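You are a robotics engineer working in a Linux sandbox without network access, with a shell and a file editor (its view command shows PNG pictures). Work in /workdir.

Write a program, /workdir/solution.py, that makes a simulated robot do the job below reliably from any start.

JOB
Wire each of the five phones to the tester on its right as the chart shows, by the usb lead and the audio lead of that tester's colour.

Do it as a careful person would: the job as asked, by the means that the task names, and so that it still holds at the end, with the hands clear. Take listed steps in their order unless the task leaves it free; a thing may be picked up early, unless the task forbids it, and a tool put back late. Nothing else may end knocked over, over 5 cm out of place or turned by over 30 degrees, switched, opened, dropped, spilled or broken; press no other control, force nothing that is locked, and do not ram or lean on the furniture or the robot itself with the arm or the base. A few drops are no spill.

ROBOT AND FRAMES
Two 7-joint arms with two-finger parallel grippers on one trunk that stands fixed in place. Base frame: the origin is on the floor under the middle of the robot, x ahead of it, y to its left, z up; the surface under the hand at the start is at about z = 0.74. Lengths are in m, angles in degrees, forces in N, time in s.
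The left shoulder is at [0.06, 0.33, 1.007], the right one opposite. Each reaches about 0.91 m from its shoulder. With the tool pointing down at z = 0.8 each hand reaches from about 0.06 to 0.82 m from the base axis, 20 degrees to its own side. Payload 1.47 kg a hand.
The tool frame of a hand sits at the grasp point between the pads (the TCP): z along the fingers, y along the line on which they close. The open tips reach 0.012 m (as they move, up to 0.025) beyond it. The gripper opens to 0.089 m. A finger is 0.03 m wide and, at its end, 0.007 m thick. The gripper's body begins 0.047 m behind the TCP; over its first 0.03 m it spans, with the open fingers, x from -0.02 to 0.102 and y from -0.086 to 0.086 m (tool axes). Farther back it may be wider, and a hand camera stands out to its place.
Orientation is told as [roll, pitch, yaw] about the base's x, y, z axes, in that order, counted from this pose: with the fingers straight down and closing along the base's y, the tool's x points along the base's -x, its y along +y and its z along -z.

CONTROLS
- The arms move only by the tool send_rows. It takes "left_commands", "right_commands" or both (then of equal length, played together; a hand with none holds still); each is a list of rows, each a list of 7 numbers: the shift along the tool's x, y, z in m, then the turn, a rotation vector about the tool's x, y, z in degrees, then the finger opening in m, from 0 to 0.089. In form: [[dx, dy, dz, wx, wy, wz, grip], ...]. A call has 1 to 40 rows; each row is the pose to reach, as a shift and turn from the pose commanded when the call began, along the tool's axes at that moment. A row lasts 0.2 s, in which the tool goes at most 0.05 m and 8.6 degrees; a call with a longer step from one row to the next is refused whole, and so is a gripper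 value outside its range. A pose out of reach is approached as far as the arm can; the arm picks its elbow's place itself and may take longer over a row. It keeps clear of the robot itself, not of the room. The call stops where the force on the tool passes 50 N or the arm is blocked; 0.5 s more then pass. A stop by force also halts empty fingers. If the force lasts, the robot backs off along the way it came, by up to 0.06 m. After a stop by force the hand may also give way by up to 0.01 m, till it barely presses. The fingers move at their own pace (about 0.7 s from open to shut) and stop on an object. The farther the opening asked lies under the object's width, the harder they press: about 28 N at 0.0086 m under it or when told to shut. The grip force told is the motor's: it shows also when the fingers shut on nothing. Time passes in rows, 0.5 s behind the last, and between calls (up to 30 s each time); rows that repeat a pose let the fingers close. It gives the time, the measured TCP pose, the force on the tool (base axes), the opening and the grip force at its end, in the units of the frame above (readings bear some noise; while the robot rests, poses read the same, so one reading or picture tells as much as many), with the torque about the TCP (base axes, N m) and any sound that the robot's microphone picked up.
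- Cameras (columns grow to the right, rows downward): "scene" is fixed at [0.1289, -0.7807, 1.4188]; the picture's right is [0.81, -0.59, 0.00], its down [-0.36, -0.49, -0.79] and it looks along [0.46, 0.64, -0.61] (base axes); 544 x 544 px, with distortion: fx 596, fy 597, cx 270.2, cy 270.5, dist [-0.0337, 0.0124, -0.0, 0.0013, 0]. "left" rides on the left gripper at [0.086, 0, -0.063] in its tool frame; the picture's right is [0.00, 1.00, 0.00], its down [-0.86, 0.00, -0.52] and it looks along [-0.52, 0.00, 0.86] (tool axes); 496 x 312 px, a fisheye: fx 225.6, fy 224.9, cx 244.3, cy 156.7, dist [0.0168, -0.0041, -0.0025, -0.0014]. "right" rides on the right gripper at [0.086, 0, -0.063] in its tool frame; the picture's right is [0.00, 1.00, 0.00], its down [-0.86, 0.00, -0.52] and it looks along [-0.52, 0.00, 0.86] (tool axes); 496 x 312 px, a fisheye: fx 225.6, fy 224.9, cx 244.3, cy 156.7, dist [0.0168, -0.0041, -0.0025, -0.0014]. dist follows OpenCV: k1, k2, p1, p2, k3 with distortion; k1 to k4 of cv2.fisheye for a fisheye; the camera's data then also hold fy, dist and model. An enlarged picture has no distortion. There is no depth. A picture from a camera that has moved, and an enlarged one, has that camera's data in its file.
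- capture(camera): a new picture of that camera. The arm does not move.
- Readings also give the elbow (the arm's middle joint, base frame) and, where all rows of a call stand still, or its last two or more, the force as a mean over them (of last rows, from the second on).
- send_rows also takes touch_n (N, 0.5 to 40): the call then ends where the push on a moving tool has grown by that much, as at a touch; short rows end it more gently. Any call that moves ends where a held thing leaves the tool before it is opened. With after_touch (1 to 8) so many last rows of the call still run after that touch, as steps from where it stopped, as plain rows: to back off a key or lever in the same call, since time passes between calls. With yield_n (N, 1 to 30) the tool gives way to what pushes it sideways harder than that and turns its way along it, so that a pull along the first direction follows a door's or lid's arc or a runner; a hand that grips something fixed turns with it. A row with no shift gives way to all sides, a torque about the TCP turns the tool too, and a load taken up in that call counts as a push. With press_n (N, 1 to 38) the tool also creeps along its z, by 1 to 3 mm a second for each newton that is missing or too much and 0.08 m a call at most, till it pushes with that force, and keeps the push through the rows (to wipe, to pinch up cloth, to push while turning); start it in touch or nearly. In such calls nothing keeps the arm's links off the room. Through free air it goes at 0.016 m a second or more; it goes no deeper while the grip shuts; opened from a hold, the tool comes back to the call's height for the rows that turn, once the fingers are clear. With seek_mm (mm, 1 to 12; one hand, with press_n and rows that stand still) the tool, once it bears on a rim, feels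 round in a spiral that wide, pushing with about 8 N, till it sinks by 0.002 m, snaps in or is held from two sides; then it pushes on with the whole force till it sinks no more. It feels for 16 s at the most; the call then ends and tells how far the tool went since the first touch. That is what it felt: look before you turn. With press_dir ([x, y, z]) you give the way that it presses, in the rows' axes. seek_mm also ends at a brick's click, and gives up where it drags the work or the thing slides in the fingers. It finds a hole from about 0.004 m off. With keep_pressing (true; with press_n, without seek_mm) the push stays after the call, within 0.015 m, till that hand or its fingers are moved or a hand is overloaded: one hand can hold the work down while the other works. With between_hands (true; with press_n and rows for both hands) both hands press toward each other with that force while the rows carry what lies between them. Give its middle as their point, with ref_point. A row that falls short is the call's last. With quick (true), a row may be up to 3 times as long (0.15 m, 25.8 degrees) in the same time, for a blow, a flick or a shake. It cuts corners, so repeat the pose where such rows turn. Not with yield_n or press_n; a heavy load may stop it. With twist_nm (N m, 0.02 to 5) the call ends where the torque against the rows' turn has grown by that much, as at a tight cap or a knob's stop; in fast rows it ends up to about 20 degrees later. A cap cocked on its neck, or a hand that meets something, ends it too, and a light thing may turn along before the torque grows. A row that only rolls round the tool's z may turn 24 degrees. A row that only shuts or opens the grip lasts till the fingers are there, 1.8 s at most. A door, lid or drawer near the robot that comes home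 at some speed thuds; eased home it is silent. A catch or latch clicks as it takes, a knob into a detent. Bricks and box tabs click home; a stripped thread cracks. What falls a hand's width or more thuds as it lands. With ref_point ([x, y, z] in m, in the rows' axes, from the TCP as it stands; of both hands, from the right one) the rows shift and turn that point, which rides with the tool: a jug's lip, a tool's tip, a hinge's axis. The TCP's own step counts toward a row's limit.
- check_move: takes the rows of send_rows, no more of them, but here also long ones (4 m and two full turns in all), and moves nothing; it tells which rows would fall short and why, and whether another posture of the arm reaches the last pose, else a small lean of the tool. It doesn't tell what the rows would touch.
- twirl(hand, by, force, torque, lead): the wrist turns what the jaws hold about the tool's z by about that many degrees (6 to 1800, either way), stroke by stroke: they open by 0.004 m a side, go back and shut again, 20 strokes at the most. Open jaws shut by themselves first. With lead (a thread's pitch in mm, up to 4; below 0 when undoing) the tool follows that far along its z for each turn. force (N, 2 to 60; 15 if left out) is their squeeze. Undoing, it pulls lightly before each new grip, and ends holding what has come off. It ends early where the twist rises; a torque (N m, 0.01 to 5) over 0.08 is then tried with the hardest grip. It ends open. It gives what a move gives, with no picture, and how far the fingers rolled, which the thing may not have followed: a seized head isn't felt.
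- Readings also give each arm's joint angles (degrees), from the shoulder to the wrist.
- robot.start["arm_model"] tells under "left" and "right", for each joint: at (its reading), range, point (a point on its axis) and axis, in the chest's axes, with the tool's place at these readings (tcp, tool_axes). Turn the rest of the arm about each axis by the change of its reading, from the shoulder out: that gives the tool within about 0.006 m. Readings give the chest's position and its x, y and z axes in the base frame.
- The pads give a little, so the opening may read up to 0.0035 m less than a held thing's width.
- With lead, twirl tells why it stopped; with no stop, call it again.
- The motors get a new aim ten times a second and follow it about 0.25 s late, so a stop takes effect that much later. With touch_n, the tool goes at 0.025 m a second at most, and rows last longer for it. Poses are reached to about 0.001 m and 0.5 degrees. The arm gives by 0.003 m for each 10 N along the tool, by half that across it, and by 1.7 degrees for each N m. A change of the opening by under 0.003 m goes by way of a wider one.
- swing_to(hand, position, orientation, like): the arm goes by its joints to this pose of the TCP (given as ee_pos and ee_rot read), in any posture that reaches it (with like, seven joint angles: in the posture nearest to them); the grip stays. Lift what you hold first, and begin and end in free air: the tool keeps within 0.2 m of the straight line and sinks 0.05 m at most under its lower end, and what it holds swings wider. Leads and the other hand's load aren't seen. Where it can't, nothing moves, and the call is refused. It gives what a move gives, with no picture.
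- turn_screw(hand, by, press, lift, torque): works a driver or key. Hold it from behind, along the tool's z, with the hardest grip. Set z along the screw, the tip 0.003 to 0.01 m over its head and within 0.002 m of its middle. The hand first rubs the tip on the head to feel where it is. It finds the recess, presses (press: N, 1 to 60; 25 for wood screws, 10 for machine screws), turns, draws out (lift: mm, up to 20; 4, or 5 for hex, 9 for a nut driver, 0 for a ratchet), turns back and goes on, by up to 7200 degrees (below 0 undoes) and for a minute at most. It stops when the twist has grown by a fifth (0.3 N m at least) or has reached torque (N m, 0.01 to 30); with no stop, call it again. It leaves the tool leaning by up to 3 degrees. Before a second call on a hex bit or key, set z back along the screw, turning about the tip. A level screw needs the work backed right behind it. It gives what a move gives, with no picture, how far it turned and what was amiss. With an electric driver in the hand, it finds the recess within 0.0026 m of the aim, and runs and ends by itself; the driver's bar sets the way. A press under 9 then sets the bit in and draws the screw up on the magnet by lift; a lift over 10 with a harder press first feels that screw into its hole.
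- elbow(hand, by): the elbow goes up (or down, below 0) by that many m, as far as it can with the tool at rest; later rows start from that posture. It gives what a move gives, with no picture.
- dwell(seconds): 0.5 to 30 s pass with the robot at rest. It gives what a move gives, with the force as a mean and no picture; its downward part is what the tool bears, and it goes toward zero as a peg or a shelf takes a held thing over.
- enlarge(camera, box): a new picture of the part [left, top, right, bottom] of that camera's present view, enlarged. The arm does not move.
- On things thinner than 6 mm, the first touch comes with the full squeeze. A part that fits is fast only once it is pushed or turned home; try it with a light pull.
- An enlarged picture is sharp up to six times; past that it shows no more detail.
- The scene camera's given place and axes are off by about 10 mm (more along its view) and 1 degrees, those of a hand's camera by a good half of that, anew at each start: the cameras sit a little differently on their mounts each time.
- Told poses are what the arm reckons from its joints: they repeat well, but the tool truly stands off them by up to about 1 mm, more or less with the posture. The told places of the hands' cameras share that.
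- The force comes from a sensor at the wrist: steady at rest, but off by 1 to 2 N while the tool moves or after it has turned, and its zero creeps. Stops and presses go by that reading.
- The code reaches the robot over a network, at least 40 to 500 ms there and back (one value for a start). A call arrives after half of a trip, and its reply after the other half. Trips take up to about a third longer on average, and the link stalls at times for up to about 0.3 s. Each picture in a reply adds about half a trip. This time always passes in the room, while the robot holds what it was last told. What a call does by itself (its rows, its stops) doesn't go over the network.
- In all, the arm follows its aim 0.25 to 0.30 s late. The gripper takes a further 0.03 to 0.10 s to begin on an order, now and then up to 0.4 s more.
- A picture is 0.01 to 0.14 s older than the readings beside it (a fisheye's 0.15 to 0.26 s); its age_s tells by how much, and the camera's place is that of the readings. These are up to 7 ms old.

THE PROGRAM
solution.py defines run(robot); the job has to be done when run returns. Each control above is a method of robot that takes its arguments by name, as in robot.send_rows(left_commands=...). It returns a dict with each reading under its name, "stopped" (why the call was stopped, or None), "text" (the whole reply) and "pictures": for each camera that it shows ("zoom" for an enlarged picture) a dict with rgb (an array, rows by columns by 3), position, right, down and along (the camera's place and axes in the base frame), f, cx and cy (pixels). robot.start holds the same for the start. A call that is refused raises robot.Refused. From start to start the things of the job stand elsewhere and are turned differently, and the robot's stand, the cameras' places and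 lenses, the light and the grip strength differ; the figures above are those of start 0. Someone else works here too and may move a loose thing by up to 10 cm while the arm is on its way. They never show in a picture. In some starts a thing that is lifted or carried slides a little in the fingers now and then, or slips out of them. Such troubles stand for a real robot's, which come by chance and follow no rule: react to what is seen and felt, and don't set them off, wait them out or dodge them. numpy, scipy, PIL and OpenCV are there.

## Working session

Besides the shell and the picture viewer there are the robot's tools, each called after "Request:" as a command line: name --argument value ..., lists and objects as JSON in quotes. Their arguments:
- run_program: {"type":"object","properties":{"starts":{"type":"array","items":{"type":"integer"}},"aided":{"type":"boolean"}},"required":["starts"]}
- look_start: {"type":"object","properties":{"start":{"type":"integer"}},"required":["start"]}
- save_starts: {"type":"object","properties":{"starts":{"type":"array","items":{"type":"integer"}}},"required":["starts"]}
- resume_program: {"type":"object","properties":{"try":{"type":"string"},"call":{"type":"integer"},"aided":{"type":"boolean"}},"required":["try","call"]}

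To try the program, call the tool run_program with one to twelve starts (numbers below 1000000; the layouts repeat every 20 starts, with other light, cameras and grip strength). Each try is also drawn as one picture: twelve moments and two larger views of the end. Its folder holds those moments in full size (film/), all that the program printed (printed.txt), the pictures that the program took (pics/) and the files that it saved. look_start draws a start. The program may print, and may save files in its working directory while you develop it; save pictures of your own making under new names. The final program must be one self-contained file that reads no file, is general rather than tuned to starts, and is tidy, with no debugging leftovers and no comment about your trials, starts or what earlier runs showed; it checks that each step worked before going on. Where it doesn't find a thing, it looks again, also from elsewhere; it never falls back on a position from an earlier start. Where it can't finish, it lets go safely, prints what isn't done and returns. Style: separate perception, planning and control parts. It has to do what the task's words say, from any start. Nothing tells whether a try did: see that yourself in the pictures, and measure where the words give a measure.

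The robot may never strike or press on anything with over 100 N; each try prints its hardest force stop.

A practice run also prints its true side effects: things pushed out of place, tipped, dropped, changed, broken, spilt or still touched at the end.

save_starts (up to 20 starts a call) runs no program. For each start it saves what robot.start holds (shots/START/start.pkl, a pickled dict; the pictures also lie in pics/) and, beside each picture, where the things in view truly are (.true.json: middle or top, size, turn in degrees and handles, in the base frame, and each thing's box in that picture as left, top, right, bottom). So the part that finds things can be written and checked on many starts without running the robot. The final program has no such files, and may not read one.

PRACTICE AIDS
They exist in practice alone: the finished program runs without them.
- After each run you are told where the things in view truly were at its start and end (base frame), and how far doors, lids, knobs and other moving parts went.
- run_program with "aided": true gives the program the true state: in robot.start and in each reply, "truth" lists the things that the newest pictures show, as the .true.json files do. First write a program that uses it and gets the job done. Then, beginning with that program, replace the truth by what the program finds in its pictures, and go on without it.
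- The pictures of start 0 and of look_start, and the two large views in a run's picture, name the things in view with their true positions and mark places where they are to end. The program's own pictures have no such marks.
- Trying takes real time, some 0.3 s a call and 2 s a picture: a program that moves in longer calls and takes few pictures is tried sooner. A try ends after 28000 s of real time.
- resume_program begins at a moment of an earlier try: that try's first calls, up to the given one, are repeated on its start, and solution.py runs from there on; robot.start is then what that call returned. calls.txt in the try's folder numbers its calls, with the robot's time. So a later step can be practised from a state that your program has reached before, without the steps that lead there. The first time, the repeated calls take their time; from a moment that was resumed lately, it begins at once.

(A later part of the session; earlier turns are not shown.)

```bash
cd /workdir && sed -n 765,830p runs/028_start107/log.txt | cut -c1-260
```

```text
grasp open 38.7 0.003 [25.  0.] PART -4
    l 1369.0 5 [-119.0 185.4 50.0 0.0 0.0 25.1] err [0.4 0.7 0.4 -0.1 0.0 -0.1] F [ 0.4 -0.4 -0.9] w 0.0 [-28  42  63 111 -46  56 -98] e1.21   
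    l 1371.3 8 [-119.0 185.4 10.1 0.0 0.0 25.1] err [0.2 0.8 0.1 -0.1 0.1 -0.2] F [0.2 0.2 0.1] w 0.0 [-25  46  58 112 -50  52 -96] e1.19   
    l 1372.2 1 [-120.7 189.0 10.1 0.0 0.0 25.1] err [0.8 1.0 0.4 -0.2 0.0 -0.1] F [-0.1 -0.4 -0.1] w 0.0 [-26  45  58 112 -50  52 -96] e1.19   
    l 1373.7 2 [-120.7 189.0 10.1 0.0 0.0 25.1] err [0.8 1.1 0.4 -0.1 0.0 -0.2] F [ 0.3 -0.4 -0.1] w 38.7 [-26  45  58 112 -50  52 -96] e1.19   
    l 1375.2 4 [-120.7 189.0 3.0 0.0 0.0 25.1] err [1.1 0.7 0.7 -0.1 0.0 -0.2] F [ 0.1 -0.1  0.2] w 38.7 [-25  46  57 112 -50  52 -96] e1.19   
    l 1376.7 2 [-120.7 189.0 3.0 0.0 0.0 25.1] err [1.0 0.8 0.9 -0.1 0.0 -0.2] F [-0.3  0.1  0.4] w 15.9 [-25  46  57 112 -50  52 -96] e1.19   
    l 1377.6 1 [-120.7 189.0 7.0 0.0 0.0 25.1] err [1.2 0.8 0.3 -0.2 0.0 -0.1] F [0.1 0.1 0.3] w 15.9 [-26  45  58 112 -50  52 -96] e1.19   
    l 1378.7 2 [-119.0 185.4 7.0 0.0 0.0 25.1] err [0.3 0.1 0.2 -0.1 0.0 -0.2] F [ 0.3  0.1 -0.2] w 15.9 [-25  46  58 111 -50  52 -96] e1.19   
    l 1384.8 15 [-62.7 131.5 35.9 0.0 0.0 0.0] err [0.6 0.3 0.9 0.3 -0.2 -0.3] F [ 0.7 -0.6 -0.2] w 15.9 [ -14   55   59   91  -51   65 -123] e1.15   
saved held 19 wall 2074
fit (1.6,0.3) yaw 0.5 28.2x17.1 m0.16
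held reach [16.7 0.0 -0.1] plug [1.6 -0.2 0.0] droop 1.5 mouth [0.0 -0.2 0.1]
    l 1389.5 18 [-11.3 131.5 35.9 0.0 0.0 0.0] err [-4.9 0.1 -0.2 0.0 0.4 0.1] F [-10.5   3.8   2.9] w 15.9 [  -8   60   56   76  -50   69 -128] e1.13  snap 
push True [2.1 0.1 -0.2 0.0 0.4 0.1]
    l 1390.4 1 [-16.1 131.5 35.7 0.0 0.4 0.1] err [-0.0 0.1 0.0 0.0 0.0 0.0] F [-0.7  0.1 -0.4] w 15.9 [  -8   60   56   76  -50   69 -128] e1.13   
    l 1392.1 4 [-16.1 131.5 75.0 0.0 0.4 0.1] err [0.4 1.2 0.7 0.0 -0.1 0.0] F [-0.3  0.4  0. ] w 21.3 [  -9   58   59   75  -49   74 -129] e1.14   
    l 1394.8 10 [-140.0 240.0 280.0 0.0 15.0 0.0] err [-0.1 0.9 -0.5 -0.2 0.1 0.1] F [ 0.2  0.4 -0.2] w 88.8 [ -35   36   78   82  -25  101 -138] e1.24   
    r 1394.8 10 [-140.0 -240.0 280.0 0.0 15.0 0.0] err [0.2 0.2 0.5 0.0 0.0 -0.2] F [ 0.3 -0.1 -0.4] w 88.8 [ -64   43   94   89  -36  107 -150] e1.22   
saved survey 37 wall 2088
leads [('yu', [('(-0.6,124.1)', 6)])]
offers yup/lc:-3.8
    l 1399.3 9 [-53.1 133.9 75.0 0.0 0.0 -22.9] err [-0.2 0.1 -0.1 0.1 0.0 0.1] F [ 0.1  0.3 -0.7] w 60.0 [ -16   55   64   87  -52   71 -146] e1.16   
    r 1399.3 9 [-230.6 -348.2 300.0 0.0 0.0 -20.0] err [0.2 -1.0 0.5 -0.2 -0.1 0.1] F [ 0.2  0.  -0.3] w 88.8 [-111   53  125  117  -41   98 -138] e1.21   
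saved close 37 wall 2092
move yup/lc grasp (-53.1,133.9) -23 open 18.3 None shift (5.5,1.5) landing (-60.0,164.0)
    l 1401.9 8 [-47.6 135.4 8.0 0.0 0.0 -22.9] err [0.1 -0.2 0.1 0.1 0.0 0.1] F [ 0.   0.2 -0.5] w 18.0 [ -14   62   60   87  -57   66 -145] e1.12   
    l 1404.0 12 [-47.6 135.4 -14.0 0.0 0.0 -22.9] err [0.7 -0.6 12.6 0.1 0.0 0.1] F [-0.1  0.1  0.5] w 18.0 [ -14   62   59   87  -57   65 -145] e1.12 stopped in row 7 (left hand): the force on the tool changed by as much as was asked; the commanded pose now l
    l 1405.5 2 [-46.8 134.8 -1.4 0.1 0.0 -22.8] err [-1.1 0.6 -0.8 0.1 0.0 0.1] F [-2.9  1.7  0.2] w 1.5 [ -14   62   59   87  -57   65 -145] e1.12   
    l 1406.7 2 [-46.8 134.8 7.0 0.1 0.0 -22.8] err [-1.2 1.4 -2.2 0.0 0.2 0.1] F [-2.3  1.6 -2.6] w 2.1 [ -14   62   60   87  -57   66 -145] e1.12   
    l 1407.9 10 [-116.0 164.0 12.0 0.0 0.0 0.0] err [63.3 -27.6 -3.9 0.2 -0.1 -22.7] F [-3.2  0.   0. ] w 3.6 [ -15   61   60   89  -57   65 -144] e1.13 stopped in row 2 (left hand): the force on the tool passed its limit at 50 N (the readings are from after t
SETBACK yup/lc the lead is caught or has slipped
    l 1409.0 2 [-52.7 136.4 2.0 0.2 -0.1 -22.7] err [0.7 0.5 0.3 0.0 -0.1 -0.1] F [-3.   0.6  0.8] w 3.6 [ -14   61   60   89  -57   64 -144] e1.13   
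    l 1410.9 6 [-52.7 136.4 75.0 0.2 -0.1 -22.7] err [1.8 1.6 0.1 0.0 -0.2 0.0] F [0.2 0.3 0. ] w 8.1 [ -16   55   64   87  -52   70 -147] e1.16   
POP
    l 1413.2 8 [-20.0 317.4 130.0 0.0 0.0 0.0] err [1.4 1.9 -0.6 -0.3 0.0 0.2] F [-0.4  0.3  0.6] w 8.1 [ -39   46   67   93  -44   72 -143] e1.20   
    r 1413.2 8 [-230.6 -348.2 300.0 0.0 0.0 -20.0] err [0.3 -0.0 0.3 -0.2 -0.1 0.1] F [ 0.5 -0.1 -0.1] w 88.8 [-111   53  126  117  -41   98 -138] e1.21   
saved seat 3 wall 2111
gaps red [('small', np.float64(0.1)), ('wide', np.float64(-0.1)), ('audio', np.float64(0.1)), ('audio', np.float64(0.1))]
    l 1415.7 7 [-20.0 149.2 130.0 0.0 0.0 0.0] err [-0.6 -0.6 -1.6 0.2 0.1 -0.3] F [-0.4  0.6  0.2] w 8.1 [ -12   53   62   76  -46   78 -131] e1.17   
    r 1415.7 7 [-230.6 -348.2 300.0 0.0 0.0 -20.0] err [-0.1 0.0 -0.6 0.2 0.2 0.1] F [0.4 0.1 0.3] w 88.8 [-111   53  125  117  -41   98 -138] e1.21   
saved seat 4 wall 2114
gaps yellow [('wide', np.float64(-9.1)), ('audio', np.float64(-0.2)), ('audio', np.float64(0.1))]
    r 1419.5 14 [-20.0 1.5 130.0 0.0 0.0 0.0] err [1.5 -0.9 0.2 0.1 0.0 -0.3] F [0.1 0.2 0. ] w 88.8 [ -20   54   67   81  -49   78 -131] e1.17   
    l 1419.5 14 [-231.5 532.6 300.0 0.0 0.0 20.0] err [-0.8 0.7 0.1 -0.2 0.0 0.3] F [-0.7  0.4  0.8] w 8.1 [-115   48  126  118  -37   95 -141] e1.22   
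saved seat 5 wall 2117
gaps green [('small', np.float64(0.4)), ('wide', np.float64(0.4)), ('audio', np.float64(0.6)), ('audio', np.float64(0.8))]
    r 1422.0 7 [-20.0 -156.6 130.0 0.0 0.0 0.0] err [-0.2 0.1 0.7 0.2 0.0 -0.2] F [ 0.3 -0.2 -0.2] w 88.8 [ -44   50   73   94  -49   74 -142] e1.18   
    l 1422.0 7 [-231.5 532.6 300.0 0.0 0.0 20.0] err [0.2 0.0 -0.2 0.3 -0.1 -0.3] F [-0.8  0.6  0.8] w 8.1 [-115   48  126  118  -38   95 -141] e1.22   
saved seat 6 wall 2119
gaps blue [('small', np.float64(0.1)), ('wide', np.float64(0.1)), ('audio', np.float64(0.1)), ('audio', np.float64(0.1))]
    r 1424.5 7 [-20.0 -314.6 130.0 0.0 0.0 0.0] err [1.1 -0.3 0.6 -0.4 -0.2 -0.2] F [ 0.   0.  -0.2] w 88.8 [ -60   50   74   94  -50   75 -158] e1.18   
    l 1424.5 7 [-231.5 532.6 300.0 0.0 0.0 20.0] err [0.5 -0.2 0.6 -0.2 0.0 -0.3] F [-0.7  0.4  0.8] w 8.1 [-115   48  126  117  -37   95 -142] e1.22   
saved seat 7 wall 2122
gaps purple [('small', np.float64(-0.1)), ('wide', np.float64(-0.3)), ('audio', np.float64(-0.4)), ('audio', np.float64(-0.2))]
    l 1427.8 11 [-140.0 240.0 280.0 0.0 15.0 0.0] err [0.8 0.3 -0.3 0.0 0.1 0.3] F [-0.1  0.2  0.4] w 88.8 [ -33   34   75   82  -23  100 -139] e1.24   
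    r 1427.8 11 [-140.0 -240.0 280.0 0.0 15.0 0.0] err [-0.8 -0.9 0.5 0.1 0.0 0.3] F [ 0.2  0.1 -0.4] w 88.8 [ -64   36   88   90  -30  103 -156] e1.24   
saved survey 38 wall 2127
leads [('yu', [('(-74.0,90.4)', -22)])]
offers yup/l:-20.0
    l 1432.3 10 [-79.6 92.6 75.0 0.0 0.0 -21.7] err [-0.7 0.5 -0.1 0.2 0.1 -0.0] F [-0.1  0.4  0. ] w 60.0 [ -10   53   62   88  -49   69 -142] e1.16   
    r 1432.3 10 [-230.6 -348.2 300.0 0.0 0.0 -20.0] err [0.3 0.3 0.3 -0.1 0.2 0.2] F [0.1 0.  0.1] w 88.8 [-117   46  126  118  -36   93 -143] e1.23   
saved close 38 wall 2131
close yup/l was (-74.0,90.4) -22 [('(-73.6,88.1)', -26, '23.8x12.6 m0.11')]
grasp open 30.6 0.003 [-26.   0.] PART -1
    l 1434.4 5 [-79.5 89.9 50.0 0.0 0.0 -26.5] err [0.5 -0.8 -0.4 -0.1 -0.1 0.0] F [0.  0.  0.1] w 0.0 [ -10   56   60   88  -51   67 -145] e1.15   
```

```bash
cd /workdir && cat src/30_leads.py
```

```text
# ======================================================================================
# Perception: plugs and cables
# ======================================================================================

TRACE_STEP = 4 * MM
HALF_SHADE = 0.955          # between the light on the upper and on the lower cable at a crossing


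@dataclass(eq=False)
class Plug:
    """A plug's body as seen: its middle on the table, the way that it points and its size."""
    colour: str
    middle: complex
    yaw: float
    length: float
    width: float
    misfit: float = 0.0

    def at(self, offsets):
        return self.middle + offsets * heading(self.yaw)

    @property
    def front(self):
        return self.at(self.length / 2)

    @property
    def tail(self):
        return self.at(-self.length / 2 - RELIEF_LENGTH)

    def unlikeness(self, kind):
        """How badly its size fits that kind, lying flat or on its side, in mm."""
        shape = PLUGS[kind]
        across = min(abs(self.width - shape.width), abs(self.width - BODY_HEIGHT) + 1.5 * MM)
        return (across + 0.4 * abs(self.length - shape.length)) / MM

    @property
    def kind(self):
        return min(PLUGS, key=self.unlikeness)

    def outline(self, margin=0.0):
        return self.at(rectangle(-self.length / 2 - margin, self.length / 2 + margin, self.width / 2 + margin))

    def gaps_to(self, places):
        """How far places lie outside of its body and its sleeve."""
        offsets = (places - self.middle) / heading(self.yaw)
        return np.maximum(outside_of_plug(offsets, self.length, self.width, 0j), -offsets.real - self.length / 2 - RELIEF_LENGTH)

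    def pin_outline(self):
        shape = PLUGS[self.kind]
        return self.at(rectangle(0, self.length / 2 + shape.pin_length, shape.mouth[0]))


def outside_of_plug(offsets, length, width, slant):
    """How far offsets lie outside of the outline of a rounded body and its sleeve, seen at a slant."""
    ahead, left = offsets.real, np.abs(offsets.imag)
    sweep = slant * BODY_HEIGHT / 3
    normal = 1j * heading(np.angle(slant))
    body = reduce(np.maximum, [np.abs(ahead) - length / 2 - abs(sweep.real), left - width / 2 - abs(sweep.imag),
                               np.abs((offsets / normal).real) - abs(normal.real) * length / 2 - abs(normal.imag) * width / 2])
    radius = np.interp(ahead, [-length / 2 - RELIEF_LENGTH, -length / 2], [2 * MM, SLEEVE_RADIUS])
    return np.minimum(body, np.maximum(left - radius * np.hypot(1, slant.imag), ahead))


def fit_plug(patch, guess):
    """Fits the outline of a plug to its colour in the patch. Other cables may cover it or lie beside it."""
    window = Grid(-0.021 - 0.014j, 0.022 + 0.0141j, 0.7 * MM)
    places = guess.at(window.places)
    own, other = own_and_other([patch.grid.read(strength, places) for strength in patch.strengths], guess.colour)
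    trusted = np.maximum(1 - 2 * cv2.dilate(other, disc(1)), 0) * patch.grid.read(patch.seen, places)
    slant = patch.slant(guess.middle) / heading(guess.yaw)

    def misfits(values, softness):
        outside = outside_of_plug((window.places - under(values)) / heading(values[2]), *values[3:], slant)
        gap = own - (0.5 - 0.5 * np.tanh(outside / softness))
        weights = trusted / (1 + (gap > 0) * np.square(np.square(np.maximum(outside, 0) / (2.5 * softness))))
        return np.append(gap * weights, (values[3:] - [0.023, 0.012]) / (4 * MM))

    values = np.array([0, 0, 0, guess.length, guess.width])
    for softness in (1.3 * MM, 0.7 * MM):
        fit = least_squares(misfits, values, x_scale=[MM, MM, 0.1, MM, MM], args=(softness,), max_nfev=10, ftol=3e-3)
        values = fit.x
    inside = outside_of_plug((window.places - under(values)) / heading(values[2]), *values[3:], slant) < 0
    misfit = np.sqrt(2 * fit.cost / (trusted[inside].sum() + 1)) + 0.3 * (1 - np.sum(own[inside]) / (inside.sum() + 1))
    return Plug(guess.colour, guess.at(under(values)), wrap(guess.yaw + values[2]), *values[3:], misfit)


def plug_guesses(grid, strengths, colour):
    """Rough plugs, the likeliest first: thick spots of a colour with a cable behind and none around."""
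    own, other = own_and_other(strengths, colour)
    other = cv2.dilate(other, disc(grid.cells(1 * MM)))
    bridged = np.maximum(own, np.minimum(cv2.morphologyEx(own, cv2.MORPH_CLOSE, disc(grid.cells(3.5 * MM))), other))
    thickness = cv2.distanceTransform((bridged > 0.5).astype(np.uint8), cv2.DIST_L2, 3) * grid.cell
    stride = grid.cells(1.6 * MM)
    middles = grid.places[::stride, ::stride][thickness[::stride, ::stride] > 3.1 * MM]
    middles = middles[::1 + len(middles) // 800]
    if not len(middles):
        return []
    maybe_own = np.maximum(bridged, 0.6 * other)
    yaws, widths = np.arange(0, 2 * np.pi, 12 * DEG), (0.0095, 0.015)
    aheads, sides = np.array([-9, -4.5, 0, 4.5, 9]) * MM, np.array([-1, 1])
    scores = []
    for width in widths:
        parts = [(1.0, maybe_own, lattice(aheads, sides * (width / 2 - 1.5 * MM))),
                 (0.5, maybe_own, lattice([-0.016, -0.019, -0.022], [0])),
                 (-0.5, own, lattice(aheads, sides * (width / 2 + 4 * MM))),
                 (-0.4, own, lattice([0.0175], [-0.003, 0, 0.003])),
                 (-0.3, own, lattice([-0.019], sides * 0.006))]
        scores.append(sum(weight * grid.read(image, middles[:, None, None] + np.outer(heading(yaws), offsets)).mean(axis=-1)
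                          for weight, image, offsets in parts))
    scores, guesses = np.array(scores), []
    while scores.max() > 0.9 and len(guesses) < 8:
        which, where, way = np.unravel_index(np.argmax(scores), scores.shape)
        guesses.append(Plug(colour, middles[where], yaws[way], 0.023, widths[which]))
        offsets = (middles - middles[where]) / heading(yaws[way])
        scores[:, (np.abs(offsets.real) < 0.018) & (np.abs(offsets.imag) < 0.008)] = 0
    return guesses


def trace_cable(grid, ridge, start, yaw, ends=()):
    """Follows a cable from a start by a beam search. For each plug of ends that a cable of the right
    length can reach, and under None for the best open path, gives (share of it seen, path)."""
    turns = np.array([0, -6, 6, -14, 14, -26, 26]) * DEG
    places, ways, scores = np.array([start]), heading([yaw]), np.zeros(1)
    history, results = [], {}

    def path_to(index):
        path = []
        for earlier, parents in reversed(history):
            path.append(earlier[index])
            index = parents[index]
        return np.array([start, *path[::-1]])

    for count in range(1, round(1.08 * CABLE_LENGTH / TRACE_STEP) + 1):
        ways = ways[:, None] * heading(turns)
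        gains = grid.read(ridge, places[:, None, None] + ways[..., None] * [TRACE_STEP / 2, TRACE_STEP]).mean(axis=-1)
        scores = (scores[:, None] + gains - 1.2 * turns ** 2).ravel()
        places, ways = (places[:, None] + TRACE_STEP * ways).ravel(), ways.ravel()
        order = np.argsort(-scores)
        cells = np.round(places / (2.5 * MM))
        keys = 1e6 * cells.real + 1e2 * cells.imag + np.round(np.angle(ways) / (15 * DEG))
        kept = order[np.sort(np.unique(keys[order], return_index=True)[1])[:200]]
        places, ways, scores = places[kept], ways[kept], scores[kept]
        history.append((places, kept // len(turns)))
        length = count * TRACE_STEP
        if count == round(0.88 * CABLE_LENGTH / TRACE_STEP):
            results[None] = scores[0] / count, path_to(0)
        for end in ends if length > 0.82 * CABLE_LENGTH else []:
            misses = np.abs((places - end.tail) / (3 * MM)) ** 2 + np.abs((ways - heading(end.yaw)) / 0.5) ** 2
            shares = (scores - misses - ((length - CABLE_LENGTH) / 0.015) ** 2) / count
            if shares.max() > results.get(end, (0.5,))[0]:
                results[end] = shares.max(), path_to(shares.argmax())
    return results


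@dataclass(eq=False)
class End:
    """A loose end of a lead: its socket, its plug if that is seen, and its cable's path from there on in even steps."""
    socket: Socket
    plug: Plug = None
    path: np.ndarray = None


@dataclass(eq=False)
class Lead:
    """A lead that is not yet fully plugged in."""
    ends: list
    whole: bool             # whether its cable is followed all the way from one loose plug to the other
    covered: np.ndarray = None      # the places at which other leads are seen to lie on it

    @property
    def key(self):
        return self.ends[0].socket.key

    @property
    def colour(self):
        return self.ends[0].socket.colour

    @property
    def half_wired(self):
        return len(self.ends) == 1

    @property
    def plugs(self):
        return [end.plug for end in self.ends if end.plug]

    @property
    def paths(self):
        return [end.path for end in self.ends if end.path is not None]

    @cached_property
    def cable(self):
        """Places in small steps all along its cable."""
        return np.concatenate([np.interp(np.arange(0, len(path) - 1, 0.25), range(len(path)), path)
                               for path in self.paths[:1 if self.whole else 2]])

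    @cached_property
    def course(self):
        """Places all along its cable and its plugs."""
        return np.concatenate([self.cable[::2], *(np.linspace(plug.tail, plug.front, 20) for plug in self.plugs)])

    def gaps_to(self, places):
        """How far places lie outside of its outline."""
        return reduce(np.minimum, (plug.gaps_to(places) for plug in self.plugs),
                      np.abs(places[:, None] - self.cable).min(axis=1) - CABLE_RADIUS)

    def is_covered_at(self, plug):
        return np.any(np.abs(self.covered - plug.middle) < plug.length / 2)


class Table:
    """What some views show of the leads on the table."""

    def __init__(self, views, grid, height=BODY_HEIGHT / 2, expected=()):
        """The expected plugs are sought first, where they were last seen."""
        self.grid, self.expected = grid, expected
        self.patches = [Patch(view, grid, height) for view in views]
        self.strengths = np.zeros((len(COLOURS), *grid.shape), np.float32)
        self.chroma, nearest = np.zeros(grid.shape, np.float32), np.full(grid.shape, np.inf, np.float32)
        for patch in self.patches:
            aside = np.abs(grid.places[0].imag - patch.eye.imag)
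            better = (cv2.erode(patch.seen, disc(3)) > 0.99) & (aside < nearest)
            for whole, part in [(self.strengths, patch.strengths), (self.chroma, patch.chroma), (nearest, aside)]:
                np.copyto(whole, part, where=better)
        self.found = {}

    def plugs(self, colour):
        """The loose plugs of a colour."""
        if colour not in self.found:
            plugs, expected = [], [plug for plug in self.expected if plug.colour == colour]
            for guess in expected + plug_guesses(self.grid, self.strengths, colour):
                corners = guess.at(lattice([-0.022, 0.018], [-0.012, 0.012]))
                plug = fit_plug(max(self.patches, key=lambda patch: self.grid.read(patch.seen, corners).sum()
                                    - abs(patch.slant(guess.middle))), guess)
                is_new = all(abs(plug.middle - other.middle) > 7 * MM for other in plugs)
                on_table = abs(plug.middle.imag) < TABLE_HALF_WIDTH + 0.02
                if is_new and on_table and plug.misfit < 0.45 and plug.unlikeness(plug.kind) < 4 + 3 * (guess in expected):
                    plugs.append(plug)
            self.found[colour] = plugs
        return self.found[colour]

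    def ridge(self, colour):
        """High along the middle of that colour's cables, and fair where they may be hidden or out of sight."""
        own, other = own_and_other(self.strengths, colour)
        hidden = np.maximum(other, self.grid.places.real < TABLE_FRONT - 0.06)
        return cv2.GaussianBlur(np.maximum(own, 0.55 * hidden), (0, 0), 0.7 * MM / self.grid.cell)

    def leads(self, colour, sockets, seated):
        """The leads of a colour that have open sockets; the plugs seen are shared out by size and cable."""
        groups = [group for name in WIRING
                  if (group := [socket for socket in sockets if socket.key == (colour, name) and socket not in seated])]
        if not groups:
            return []
        plugs, ridge = self.plugs(colour)[:6], self.ridge(colour)
        traces = {plug: trace_cable(self.grid, ridge, plug.tail, plug.yaw + np.pi, set(plugs) - {plug}) for plug in plugs}

        def readings(sockets):
            for pair in product([None, *plugs], repeat=len(sockets)):
                seen = [plug for plug in pair if plug]
                if len(set(seen)) < len(seen):
                    continue
                links = [(*traces[one][other], one) for one in seen for other in seen if other in traces[one]]
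                if links:
                    share, path, start = max(links, key=lambda link: link[0])
                    paths = {plug: path if plug is start else path[::-1] for plug in seen}
                else:
                    share = max((traces[plug][None][0] for plug in seen), default=0.6)
                    paths = {plug: traces[plug][None][1] for plug in seen}
                cost = 25 * (0.8 - share) + sum(plug.unlikeness(socket.kind) + 3 * plug.misfit if plug else 8
                                                for plug, socket in zip(pair, sockets))
                if len(seen) == 2:
                    cost += 4 * (not links) + 0.5 * (seen[0].middle.imag < seen[1].middle.imag)
                yield cost, Lead([End(socket, plug, paths.get(plug)) for socket, plug in zip(sockets, pair)], bool(links))

        def shares_no_plug(choice):
            seen = [plug for _, lead in choice for plug in lead.plugs]
            return len(set(seen)) == len(seen)

        choices = filter(shares_no_plug, product(*(list(readings(group)) for group in groups)))
        leads = [lead for _, lead in min(choices, key=lambda choice: sum(cost for cost, _ in choice))]
        for lead in leads:
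            if lead.half_wired and not lead.plugs:
                lead.ends[0].path = self.path_to_rack(next(socket for socket in seated if socket.key == lead.key))
        leads = [lead for lead in leads if lead.paths]
        for lead in leads:
            lead.covered = np.concatenate([self.hidden_places(lead), *(self.underpasses(lead, other) for other in leads if other is not lead)])
        return leads

    def path_to_rack(self, socket):
        """The path of the cable that hangs from a socket, from its far end on, or None."""
        tail = complex(-PLUGS[socket.kind].length - RELIEF_LENGTH, socket.left)
        slant = min((patch.slant(tail) for patch in self.patches), key=abs)
        start = tail + slant * (SOCKET_HEIGHT - BODY_HEIGHT / 2)
        share, path = trace_cable(self.grid, self.ridge(socket.colour), start, np.pi)[None]
        return path[::-1] if share > 0.55 else None

    def hidden_places(self, lead):
        """Where other colours show instead of a lead."""
        own, other = own_and_other([self.grid.read(strength, lead.course) for strength in self.strengths], lead.colour)
        return lead.course[(other > 0.5) & (own < 0.4)]

    def underpasses(self, lead, other):
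        """Where a lead passes under another of its colour: there it is shaded more than that one."""
        crossings, count = ndimage.label(other.gaps_to(lead.course) < 0.7 * MM)
        places = [lead.course[crossings == number + 1].mean() for number in range(count)]
        return [place for place in places if self.light_on(lead, other, place) < self.light_on(other, lead, place) - 0.035]

    def light_on(self, lead, other, place):
        """How bright a lead's cable is right beside the other lead at a crossing, compared with farther off."""
        near = np.abs(lead.cable - place) < 0.035
        cable, across = lead.cable[near], 0.5j * MM * heading(np.angle(np.gradient(lead.cable)[near]))
        gaps = other.gaps_to(cable)
        beside, clear = (0.5 * MM < gaps) & (gaps < 2.5 * MM), gaps > 5.5 * MM
        if np.abs(lead.cable - place).min() > 4 * MM and any(plug.gaps_to(place) < MM for plug in lead.plugs) or not (beside.any() and clear.any()):
            return HALF_SHADE
        chroma = self.grid.read(self.chroma, cable + np.outer([-1, 0, 1], across)).max(axis=0)
        return chroma[beside].mean() / (np.median(chroma[clear]) + 1e-6)


def find_cable_again(table, colour, piece):
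    """The small shift at which a piece of cable shows in another view, or None."""
    shifts = lattice(*[np.arange(-0.008, 0.0081, 0.0005)] * 2)
    shares = table.grid.read(table.ridge(colour), shifts[:, None] + piece).mean(axis=1) - 8 * np.abs(shifts)
    return shifts[shares.argmax()] if shares.max() > 0.62 else None


def patch_before_rack(view, point):
    """What a view shows round a point before the face, in the level plane through it."""
    low, high = under(point) - 0.045 - 0.02j, under(point) + 0.026 + 0.02j
    return Patch(view, Grid(low, complex(min(high.real, -3 * MM), high.imag), 0.3 * MM), point[2])


def find_held_plug(view, socket, front):
    """The middle of the front of a held plug's body, which should be about that point, and the angle by
    which it points down; None if it is not seen. A plug that points down looks shorter; it was taken
    with its lowest edge on the table. The sleeve tells where it is sideways, as no finger hides that."""
    shape, patch = PLUGS[socket.kind], patch_before_rack(view, front)
    plug = fit_plug(patch, Plug(socket.colour, under(front) - shape.length / 2, 0.0, shape.length, shape.width))
    if plug.length < shape.held_length - 2 * MM:    # it may reach farther ahead than it was sought
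        plug = fit_plug(patch, replace(plug, middle=plug.at((shape.held_length - plug.length) / 2), length=shape.held_length))
    rear = plug.at(-plug.length / 2)
    log('fit', cmm(plug.front - under(front)), 'yaw %.1f %.1fx%.1f m%.2f' % (plug.yaw / DEG, plug.length * 1e3, plug.width * 1e3, plug.misfit))  #DBG
    if plug.misfit > 0.5 or abs(plug.front - under(front)) > 0.016:
        return None

    slant, droops = patch.slant(rear).real, np.arange(-12, 45, 0.5) * DEG
    sines, cosines = np.sin(droops), np.cos(droops)
    changes = ((shape.length - 2 * EDGE_RADIUS) * (cosines - 1 - slant * sines)
               + (BODY_HEIGHT - 2 * EDGE_RADIUS) * (sines + slant * (cosines - 1)))
    best = np.argmin(np.abs(shape.held_length + changes - plug.length))
    rises = np.maximum(shape.pin_length * sines + (shape.mouth[1] - BODY_HEIGHT / 2) * cosines, -shape.length * sines)
    rise = max(rises[best], 0)

    lefts = front[1] + np.arange(-25, 26) * 0.2 * MM
    sleeve = lattice(rear.real - slant * BODY_HEIGHT / 3 - np.arange(1, 5) * MM, lefts).reshape(4, -1)
    weights = np.clip(patch.grid.read(patch.strengths[COLOURS.index(socket.colour)], sleeve).mean(axis=0) - 0.2, 1e-6, None)
    ahead = plug.front.real - rise * patch.slant(plug.front).real
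    return np.array([ahead, np.average(lefts, weights=weights), front[2] + rise]), droops[best]


def seat_gap(view, socket):
    """How far the plug in a socket stands out from where a seated one ends, or None if there is none."""
    shape, patch = PLUGS[socket.kind], patch_before_rack(view, socket.point)
    rear, step = complex(-shape.seated_length, socket.left), 0.25 * MM
    aheads, lefts = np.arange(0.008, -0.012, -step), np.arange(-0.012, 0.012, step)
    own = patch.grid.read(patch.strengths[COLOURS.index(socket.colour)], rear + lattice(aheads, lefts))
    widths = own.reshape(len(aheads), -1).sum(axis=1) * step
    body = np.median(widths[:16])
    if body < 0.7 * shape.width:
        return None
    end = aheads[np.argmax(widths < body - 0.3 * (shape.width - 2 * SLEEVE_RADIUS))]
    return -end - patch.slant(rear).real * BODY_HEIGHT / 3
```

```bash
cd /workdir && sed -n 1,300p src/40_plan.py
```

```text
# ======================================================================================
# Planning: reach
# ======================================================================================

SHOULDER = np.array([0.06, 0.33, 1.007])
WRIST_HEIGHT = 0.273        # above the finger tips
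STEEPEST_LEAN = 15 * DEG    # of fingers that reach for a cable near the robot
WRIST_RANGE = (0.25, 0.694)     # of its distance from the shoulder


def pose_at(place, height, yaw=0.0, pitch=0.0, roll=0.0):
    return np.array([place.real, place.imag, height, roll, pitch, yaw], float)


def leaning(yaw, lean):
    """The pitch and the roll of a hand at that yaw whose fingers lean towards the robot."""
    return {"pitch": lean * np.cos(yaw), "roll": lean * np.sin(yaw)}


def raised(pose, height):
    return np.array([*pose[:2], height, *pose[3:]])


def advanced(pose, distance):
    return np.array([pose[0] + distance, *pose[1:]])


def own_yaw(side, yaw):
    """That yaw, counted within the range through which this hand's wrist can turn."""
    middle = SIDES[side] * 115 * DEG
    return middle + wrap(yaw - middle)


@dataclass
class Arm:
    """What one arm can reach near the table."""
    side: str
    frame: Frame

    @property
    def sign(self):
        return SIDES[self.side]

    def outwards(self, place):
        """How far a place lies out to this arm's own side."""
        return self.sign * self.frame.to_base(above(place, 0))[..., 1]

    def reaches(self, places, yaw=0.0, pitch=0.0, height=0.0):
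        shoulder = under(self.frame.from_base(SHOULDER * [1, self.sign, 1]))
        distances = np.hypot(np.abs(places + WRIST_HEIGHT * np.sin(pitch) * heading(yaw) - shoulder), height)
        return (WRIST_RANGE[0] < distances) & (distances < WRIST_RANGE[1])

    def flies_over(self, places):
        return self.reaches(places, height=FLIGHT_HEIGHT) & (self.outwards(places) > -FARTHEST_CROSSING)

    def least_turn(self, place):
        """The wrist turns far to its own side, but to the other only this far, and less the farther out it is."""
        return max(-50 + 92 * self.outwards(place), -45) * DEG

    def lean_at(self, place):
        """The least lean towards the robot at which the hand reaches a place near it, or None."""
        return next((lean for lean in np.linspace(0, STEEPEST_LEAN, 16) if self.reaches(place, 0, lean)), None)

    def flip_for(self, place, yaw):
        """The turn, none or a half, that lets the hand lie along that yaw."""
        return 0.0 if self.sign * wrap(yaw) > self.least_turn(place) else self.sign * np.pi

    def way_to_hold(self, plug, socket):
        """The yaw and the pitch at which the hand can take a plug and bring it home, or None."""
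        turned, least = self.sign * own_yaw(self.side, plug.yaw), self.least_turn(plug.middle)
        if not least - 15 * DEG < turned < 170 * DEG:
            return None
        yaw = self.sign * max(turned, least)
        return next(((yaw, pitch) for pitch in self.pitches_at(socket) if self.reaches(plug.middle, yaw, pitch)), None)

    def pitches_at(self, socket):
        """The pitches at which the hand reaches a socket, the most upright first."""
        return [pitch for pitch in np.arange(0, -13, -1) * DEG if self.reaches(1j * socket.left - GRASP_BACK, 0, pitch)]


# ======================================================================================
# Planning: grasps
# ======================================================================================

GRASP_BACK = 0.018          # from a plug body's front to the middle of the fingers
RAISED_REACH = 0.135        # from the face, up to which a cable that is plugged in hangs higher than a loose plug lies
OVER_CABLES = 0.003         # a height at which the finger tips pass over cables and still get a plug


@dataclass
class Grasp:
    """Where and how far the finger tips go down, along which way the thing lies between them, and how open they are."""
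    place: complex
    yaw: float
    opening: float
    height: float = None    # None: till they feel the table
    pitch: float = 0.0
    roll: float = 0.0
    entry: complex = None   # where the fingers come down shut, if they have to push raised cables aside

    def pose(self, height):
        """The pose in which the lowest corners of the finger tips are at that height."""
        corner = FINGER_HALF_WIDTH * np.sin(abs(self.pitch)) + (self.opening / 2 + FINGER_THICKNESS) * np.sin(abs(self.roll))
        return pose_at(self.place, height + corner, self.yaw, self.pitch, self.roll)


class Room:
    """What is in the way on the table: cables, solid things such as plugs, and the tall ones at the rack."""

    def __init__(self, table, seated, leaving=None):
        """The lead that is leaving does not count."""
        grid = self.grid = table.grid
        self.seated = seated
        thin = (table.strengths > 0.4).astype(np.uint8)
        self.tall = (grid.places.real > PLATE_FRONT).astype(np.uint8)
        self.solids = np.zeros_like(self.tall)
        for socket in seated:
            shape = PLUGS[socket.kind]
            grid.paint(self.tall, 1j * socket.left + rectangle(-shape.length, 0, shape.width / 2))
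            grid.paint(self.solids, lattice([0, -0.05], [socket.left]), 4 * MM)
        for plug in (plug for colour in COLOURS for plug in table.plugs(colour)):
            own = thin[COLOURS.index(plug.colour)]
            grid.paint(own, plug.outline(2.5 * MM), value=0)
            grid.paint(own, [plug.middle, plug.tail], 9 * MM, value=0)
            if not (leaving and plug in leaving.plugs):
                grid.paint(self.solids, plug.outline())
                grid.paint(self.solids, plug.pin_outline())
                grid.paint(self.solids, [plug.middle, plug.tail], 4 * MM)
        for path in leaving.paths if leaving else []:
            grid.paint(thin[COLOURS.index(leaving.colour)], path, 8 * MM, value=0)
        self.cables = thin.max(axis=0)
        self.solids |= self.tall | cv2.morphologyEx(self.cables, cv2.MORPH_OPEN, disc(grid.cells(4 * MM)))

    @cached_property
    def distances(self):
        """From solid things and from cables, in cells."""
        return [cv2.convertScaleAbs(cv2.distanceTransform(1 - mask, cv2.DIST_L2, 3)) for mask in (self.solids, self.cables)]

    def crowding(self, places):
        """The cost of laying a plug on these places (last axis), for want of room round it."""
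        from_solids, from_cables = (self.grid.read(cells, places).min(axis=-1) * self.grid.cell for cells in self.distances)
        from_edge = TABLE_HALF_WIDTH - np.abs(places.imag).max(axis=-1)
        return sum(cost * np.square(1 - np.minimum(distance / wanted, 1))
                   for cost, distance, wanted in [(20, from_solids, 0.028), (4, from_cables, 0.016), (20, from_edge, 0.035)])

    def grasp_round(self, outline, place, yaw, margins):
        """A grasp that leaves margins to the right and left of an outline, and the shares of the
        fingers' way that solid things and cables take up."""
        def share(mask, lefts):
            aheads = np.linspace(-1, 1, 13) * (FINGER_HALF_WIDTH + MM)
            return self.grid.read(mask, place + lattice(aheads, lefts.ravel()) * heading(yaw)).mean()

        lefts = ((outline - place) / heading(yaw)).imag
        edges, sides = np.array([lefts.min(), lefts.max()]), np.array([-1, 1])
        opened = edges + sides * margins
        tips = np.linspace(edges + sides * 1.3 * MM, opened + sides * (FINGER_THICKNESS + MM), 7)
        knuckles = np.linspace(edges, opened + sides * KNUCKLE_THICKNESS, 9)
        return (Grasp(place + 1j * opened.mean() * heading(yaw), yaw, np.ptp(opened)),
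                share(self.solids, tips) + share(self.tall, knuckles), share(self.cables, tips))

    def entry_for(self, grasp, socket):
        """The nearest place beside the raised cables that pass through the grasp of a plug for that socket,
        or None if there are none. From there they should not be pushed towards the socket."""
        def taken(left, half_width):
            band = lattice(np.arange(-0.013, 0.035, 0.002), left + np.arange(-half_width, half_width, 0.8 * MM))
            band = grasp.place + band * heading(grasp.yaw)
            return np.mean(self.grid.read(self.cables, band) * (band.real > -RAISED_REACH))

        origin = min((other.left for other in self.seated), key=lambda left: abs(left - grasp.place.imag), default=np.inf)
        if abs(origin - grasp.place.imag) > 0.07 or not taken(0, grasp.opening / 2 + FINGER_THICKNESS + MM):
            return None
        towards = np.sign((socket.left - origin) * np.cos(grasp.yaw))
        left = min(np.arange(-22, 23) * MM, key=lambda left: (
            taken(left, FINGER_THICKNESS + 3 * MM) + abs(left) / 2 + 0.04 * (towards * left < -3 * MM)))
        return grasp.place + 1j * left * heading(grasp.yaw)


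def plug_grasp(plug, yaw, room):
    """The cost and the best grasp of a plug's body at that yaw; the grasp is None if there is no room for any."""
    outline = replace(plug, width=max(plug.width, PLUGS[plug.kind].width)).outline()
    best = np.inf, None
    for back, *margins in product([0, 4 * MM], *[[4.5 * MM, 3 * MM, 1.5 * MM]] * 2):
        grasp, solids, cables = room.grasp_round(outline, plug.at(plug.length / 2 - GRASP_BACK - back), yaw, margins)
        cost = (back + 9 * MM - sum(margins)) / 0.012 + (cables > 0) + 8 * cables
        if not solids and cost < best[0]:
            best = cost, replace(grasp, height=OVER_CABLES if cables else None)
    return best


def parting_grasp(plug, grasp, socket, room):
    """A plug's grasp, changed so that it first pushes raised cables aside if there are any.
    It is opened wider, as the plug gives way when its own cable is pushed."""
    entry = room.entry_for(grasp, socket)
    if entry is None:
        return grasp
    wider = plug_grasp(replace(plug, width=plug.width + 9 * MM), grasp.yaw, room)[1]
    return replace(wider or grasp, height=OVER_CABLES, entry=entry)


def cable_grasps(path, indices, room):
    """Yields (cost, index, grasp) for grasps at points of a cable's path; their yaws point to its start."""
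    for index, skew in product(indices, np.array([0, -15, 15]) * DEG):
        held = path[max(index - 4, 0):index + 5]
        yaw = np.angle(held[0] - held[-1]) + skew
        outline = np.add.outer(held, 2.5j * MM * heading(yaw) * np.array([-1, 1]))
        grasp, solids, cables = room.grasp_round(outline, path[index], yaw, np.array([2.5 * MM] * 2))
        if not solids:
            yield 2 * abs(skew) + 6 * (cables > 0) + 40 * cables, index, grasp


# ======================================================================================
# Planning: how leads get in each other's way
# ======================================================================================

LOOP_REACH = 0.18           # from the face, of a lead that is plugged in


def intrusion(places, back, front, half_width):
    """From 0 to 1, how far any of the places (last axis) reach into a strip along the first axis."""
    depths = np.minimum(half_width - np.abs(places.imag), np.minimum(places.real - back, front - places.real))
    return np.clip(depths.max(axis=-1) / 0.015, 0, 1)


def burden(lead, other):
    """The cost of moving a lead that touches the other one. If that lies on it, it is hoisted and thrown about."""
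    def touches(places):
        return np.any(np.abs(places[:, None] - other.course) < 5 * MM)

    return 13 if touches(lead.covered) else 2 * touches(lead.course)


def sweeping(lead, mouths, other):
    """From 0 to 1, how far the other lead lies where a lead slides to when its plugs go to these mouths."""
    slid = lead.course[lead.course.real > lead.course.real.min() + 0.025]
    passed = np.concatenate([slid, mouths, [mouths.mean() - LOOP_REACH + 0.02]])
    hull = cv2.convexHull(np.float32(above(passed, 0)[:, :2]))
    depth = max(cv2.pointPolygonTest(hull, (place.real, place.imag), True) for place in other.course[::5])
    return np.clip(depth / 0.02 + 0.4, 0, 1)


def covering(lead, mouths, other):
    """The cost of the other lead coming to lie under a lead's loop, once that hangs from these mouths."""
    def share(places):
        half_widths = np.interp(places.real, [-LOOP_REACH, 0], [0.06, np.ptp(mouths.imag) / 2 + 0.026])
        return intrusion(places - mouths.mean(), -LOOP_REACH, 0.05, half_widths)

    plugs = sum(share(np.array([plug.front, plug.tail])) for plug in other.plugs)
    return 2 * plugs if other.colour == lead.colour else 12 * plugs + 6 * share(other.course)


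# ======================================================================================
# Planning: the next step
# ======================================================================================

CARRY_HEIGHT = 0.046        # of the finger tips that carry a plug
DRAG_HEIGHT = 0.012         # of the finger tips that drag a cable
HANG_LENGTH = 0.175         # of a lead that is held by its middle
FLIGHT_HEIGHT = 0.22        # of the finger tips that carry it so
LANDING_LEFTS = (0.05, -0.032)  # of its plugs from its bend, once it is laid down again
LANDING_LENGTH = 0.153      # from the middles of these plugs to the bend
LANDING_PLACES = lattice(np.arange(-0.17, -0.054, 0.005), np.arange(-0.42, 0.421, 0.004))
PARKING_LINES = {-0.215: 0, -0.19: 2}   # for the fronts of plugs that wait behind the loops, with their costs
FARTHEST_CROSSING = 0.13    # of a raised hand to the other side, where the other hand waits
OVERHANG = 0.04             # beyond the table's edge, up to which a bend sags little enough to be taken
STEPS_PER_LEAD = 22
FAIR_RISK = 6
URGENCY = 20                # of a lead that is plugged in at one end only
NO_OFFER = np.inf, None


@dataclass
class PlugIn:
    """Take a loose plug to its socket."""
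    arm: Arm
    end: End
    refuge: complex = None  # a free place for it, should it not go in


@dataclass
class Move:
    """Take a lead by its cable or a plug, and lay it down elsewhere."""
    arm: Arm
    end: End
    grasp: Grasp
    width: float            # of what is taken
    piece: np.ndarray       # of the lead round the grasp, by which it is found again
    landing: complex
    way: list               # of the finger tips, as long as the lead may catch on others
    flight: list = ()       # their further way, with the lead hanging free


@dataclass
class Record:
    """What has been tried with one lead."""
    steps: int = 0
    setbacks: list = field(default_factory=list)    # (socket, side) in plugging in, since it was last moved
    landings: list = field(default_factory=list)
    failed_grasps: list = field(default_factory=list)

    def doubt(self, step):
```

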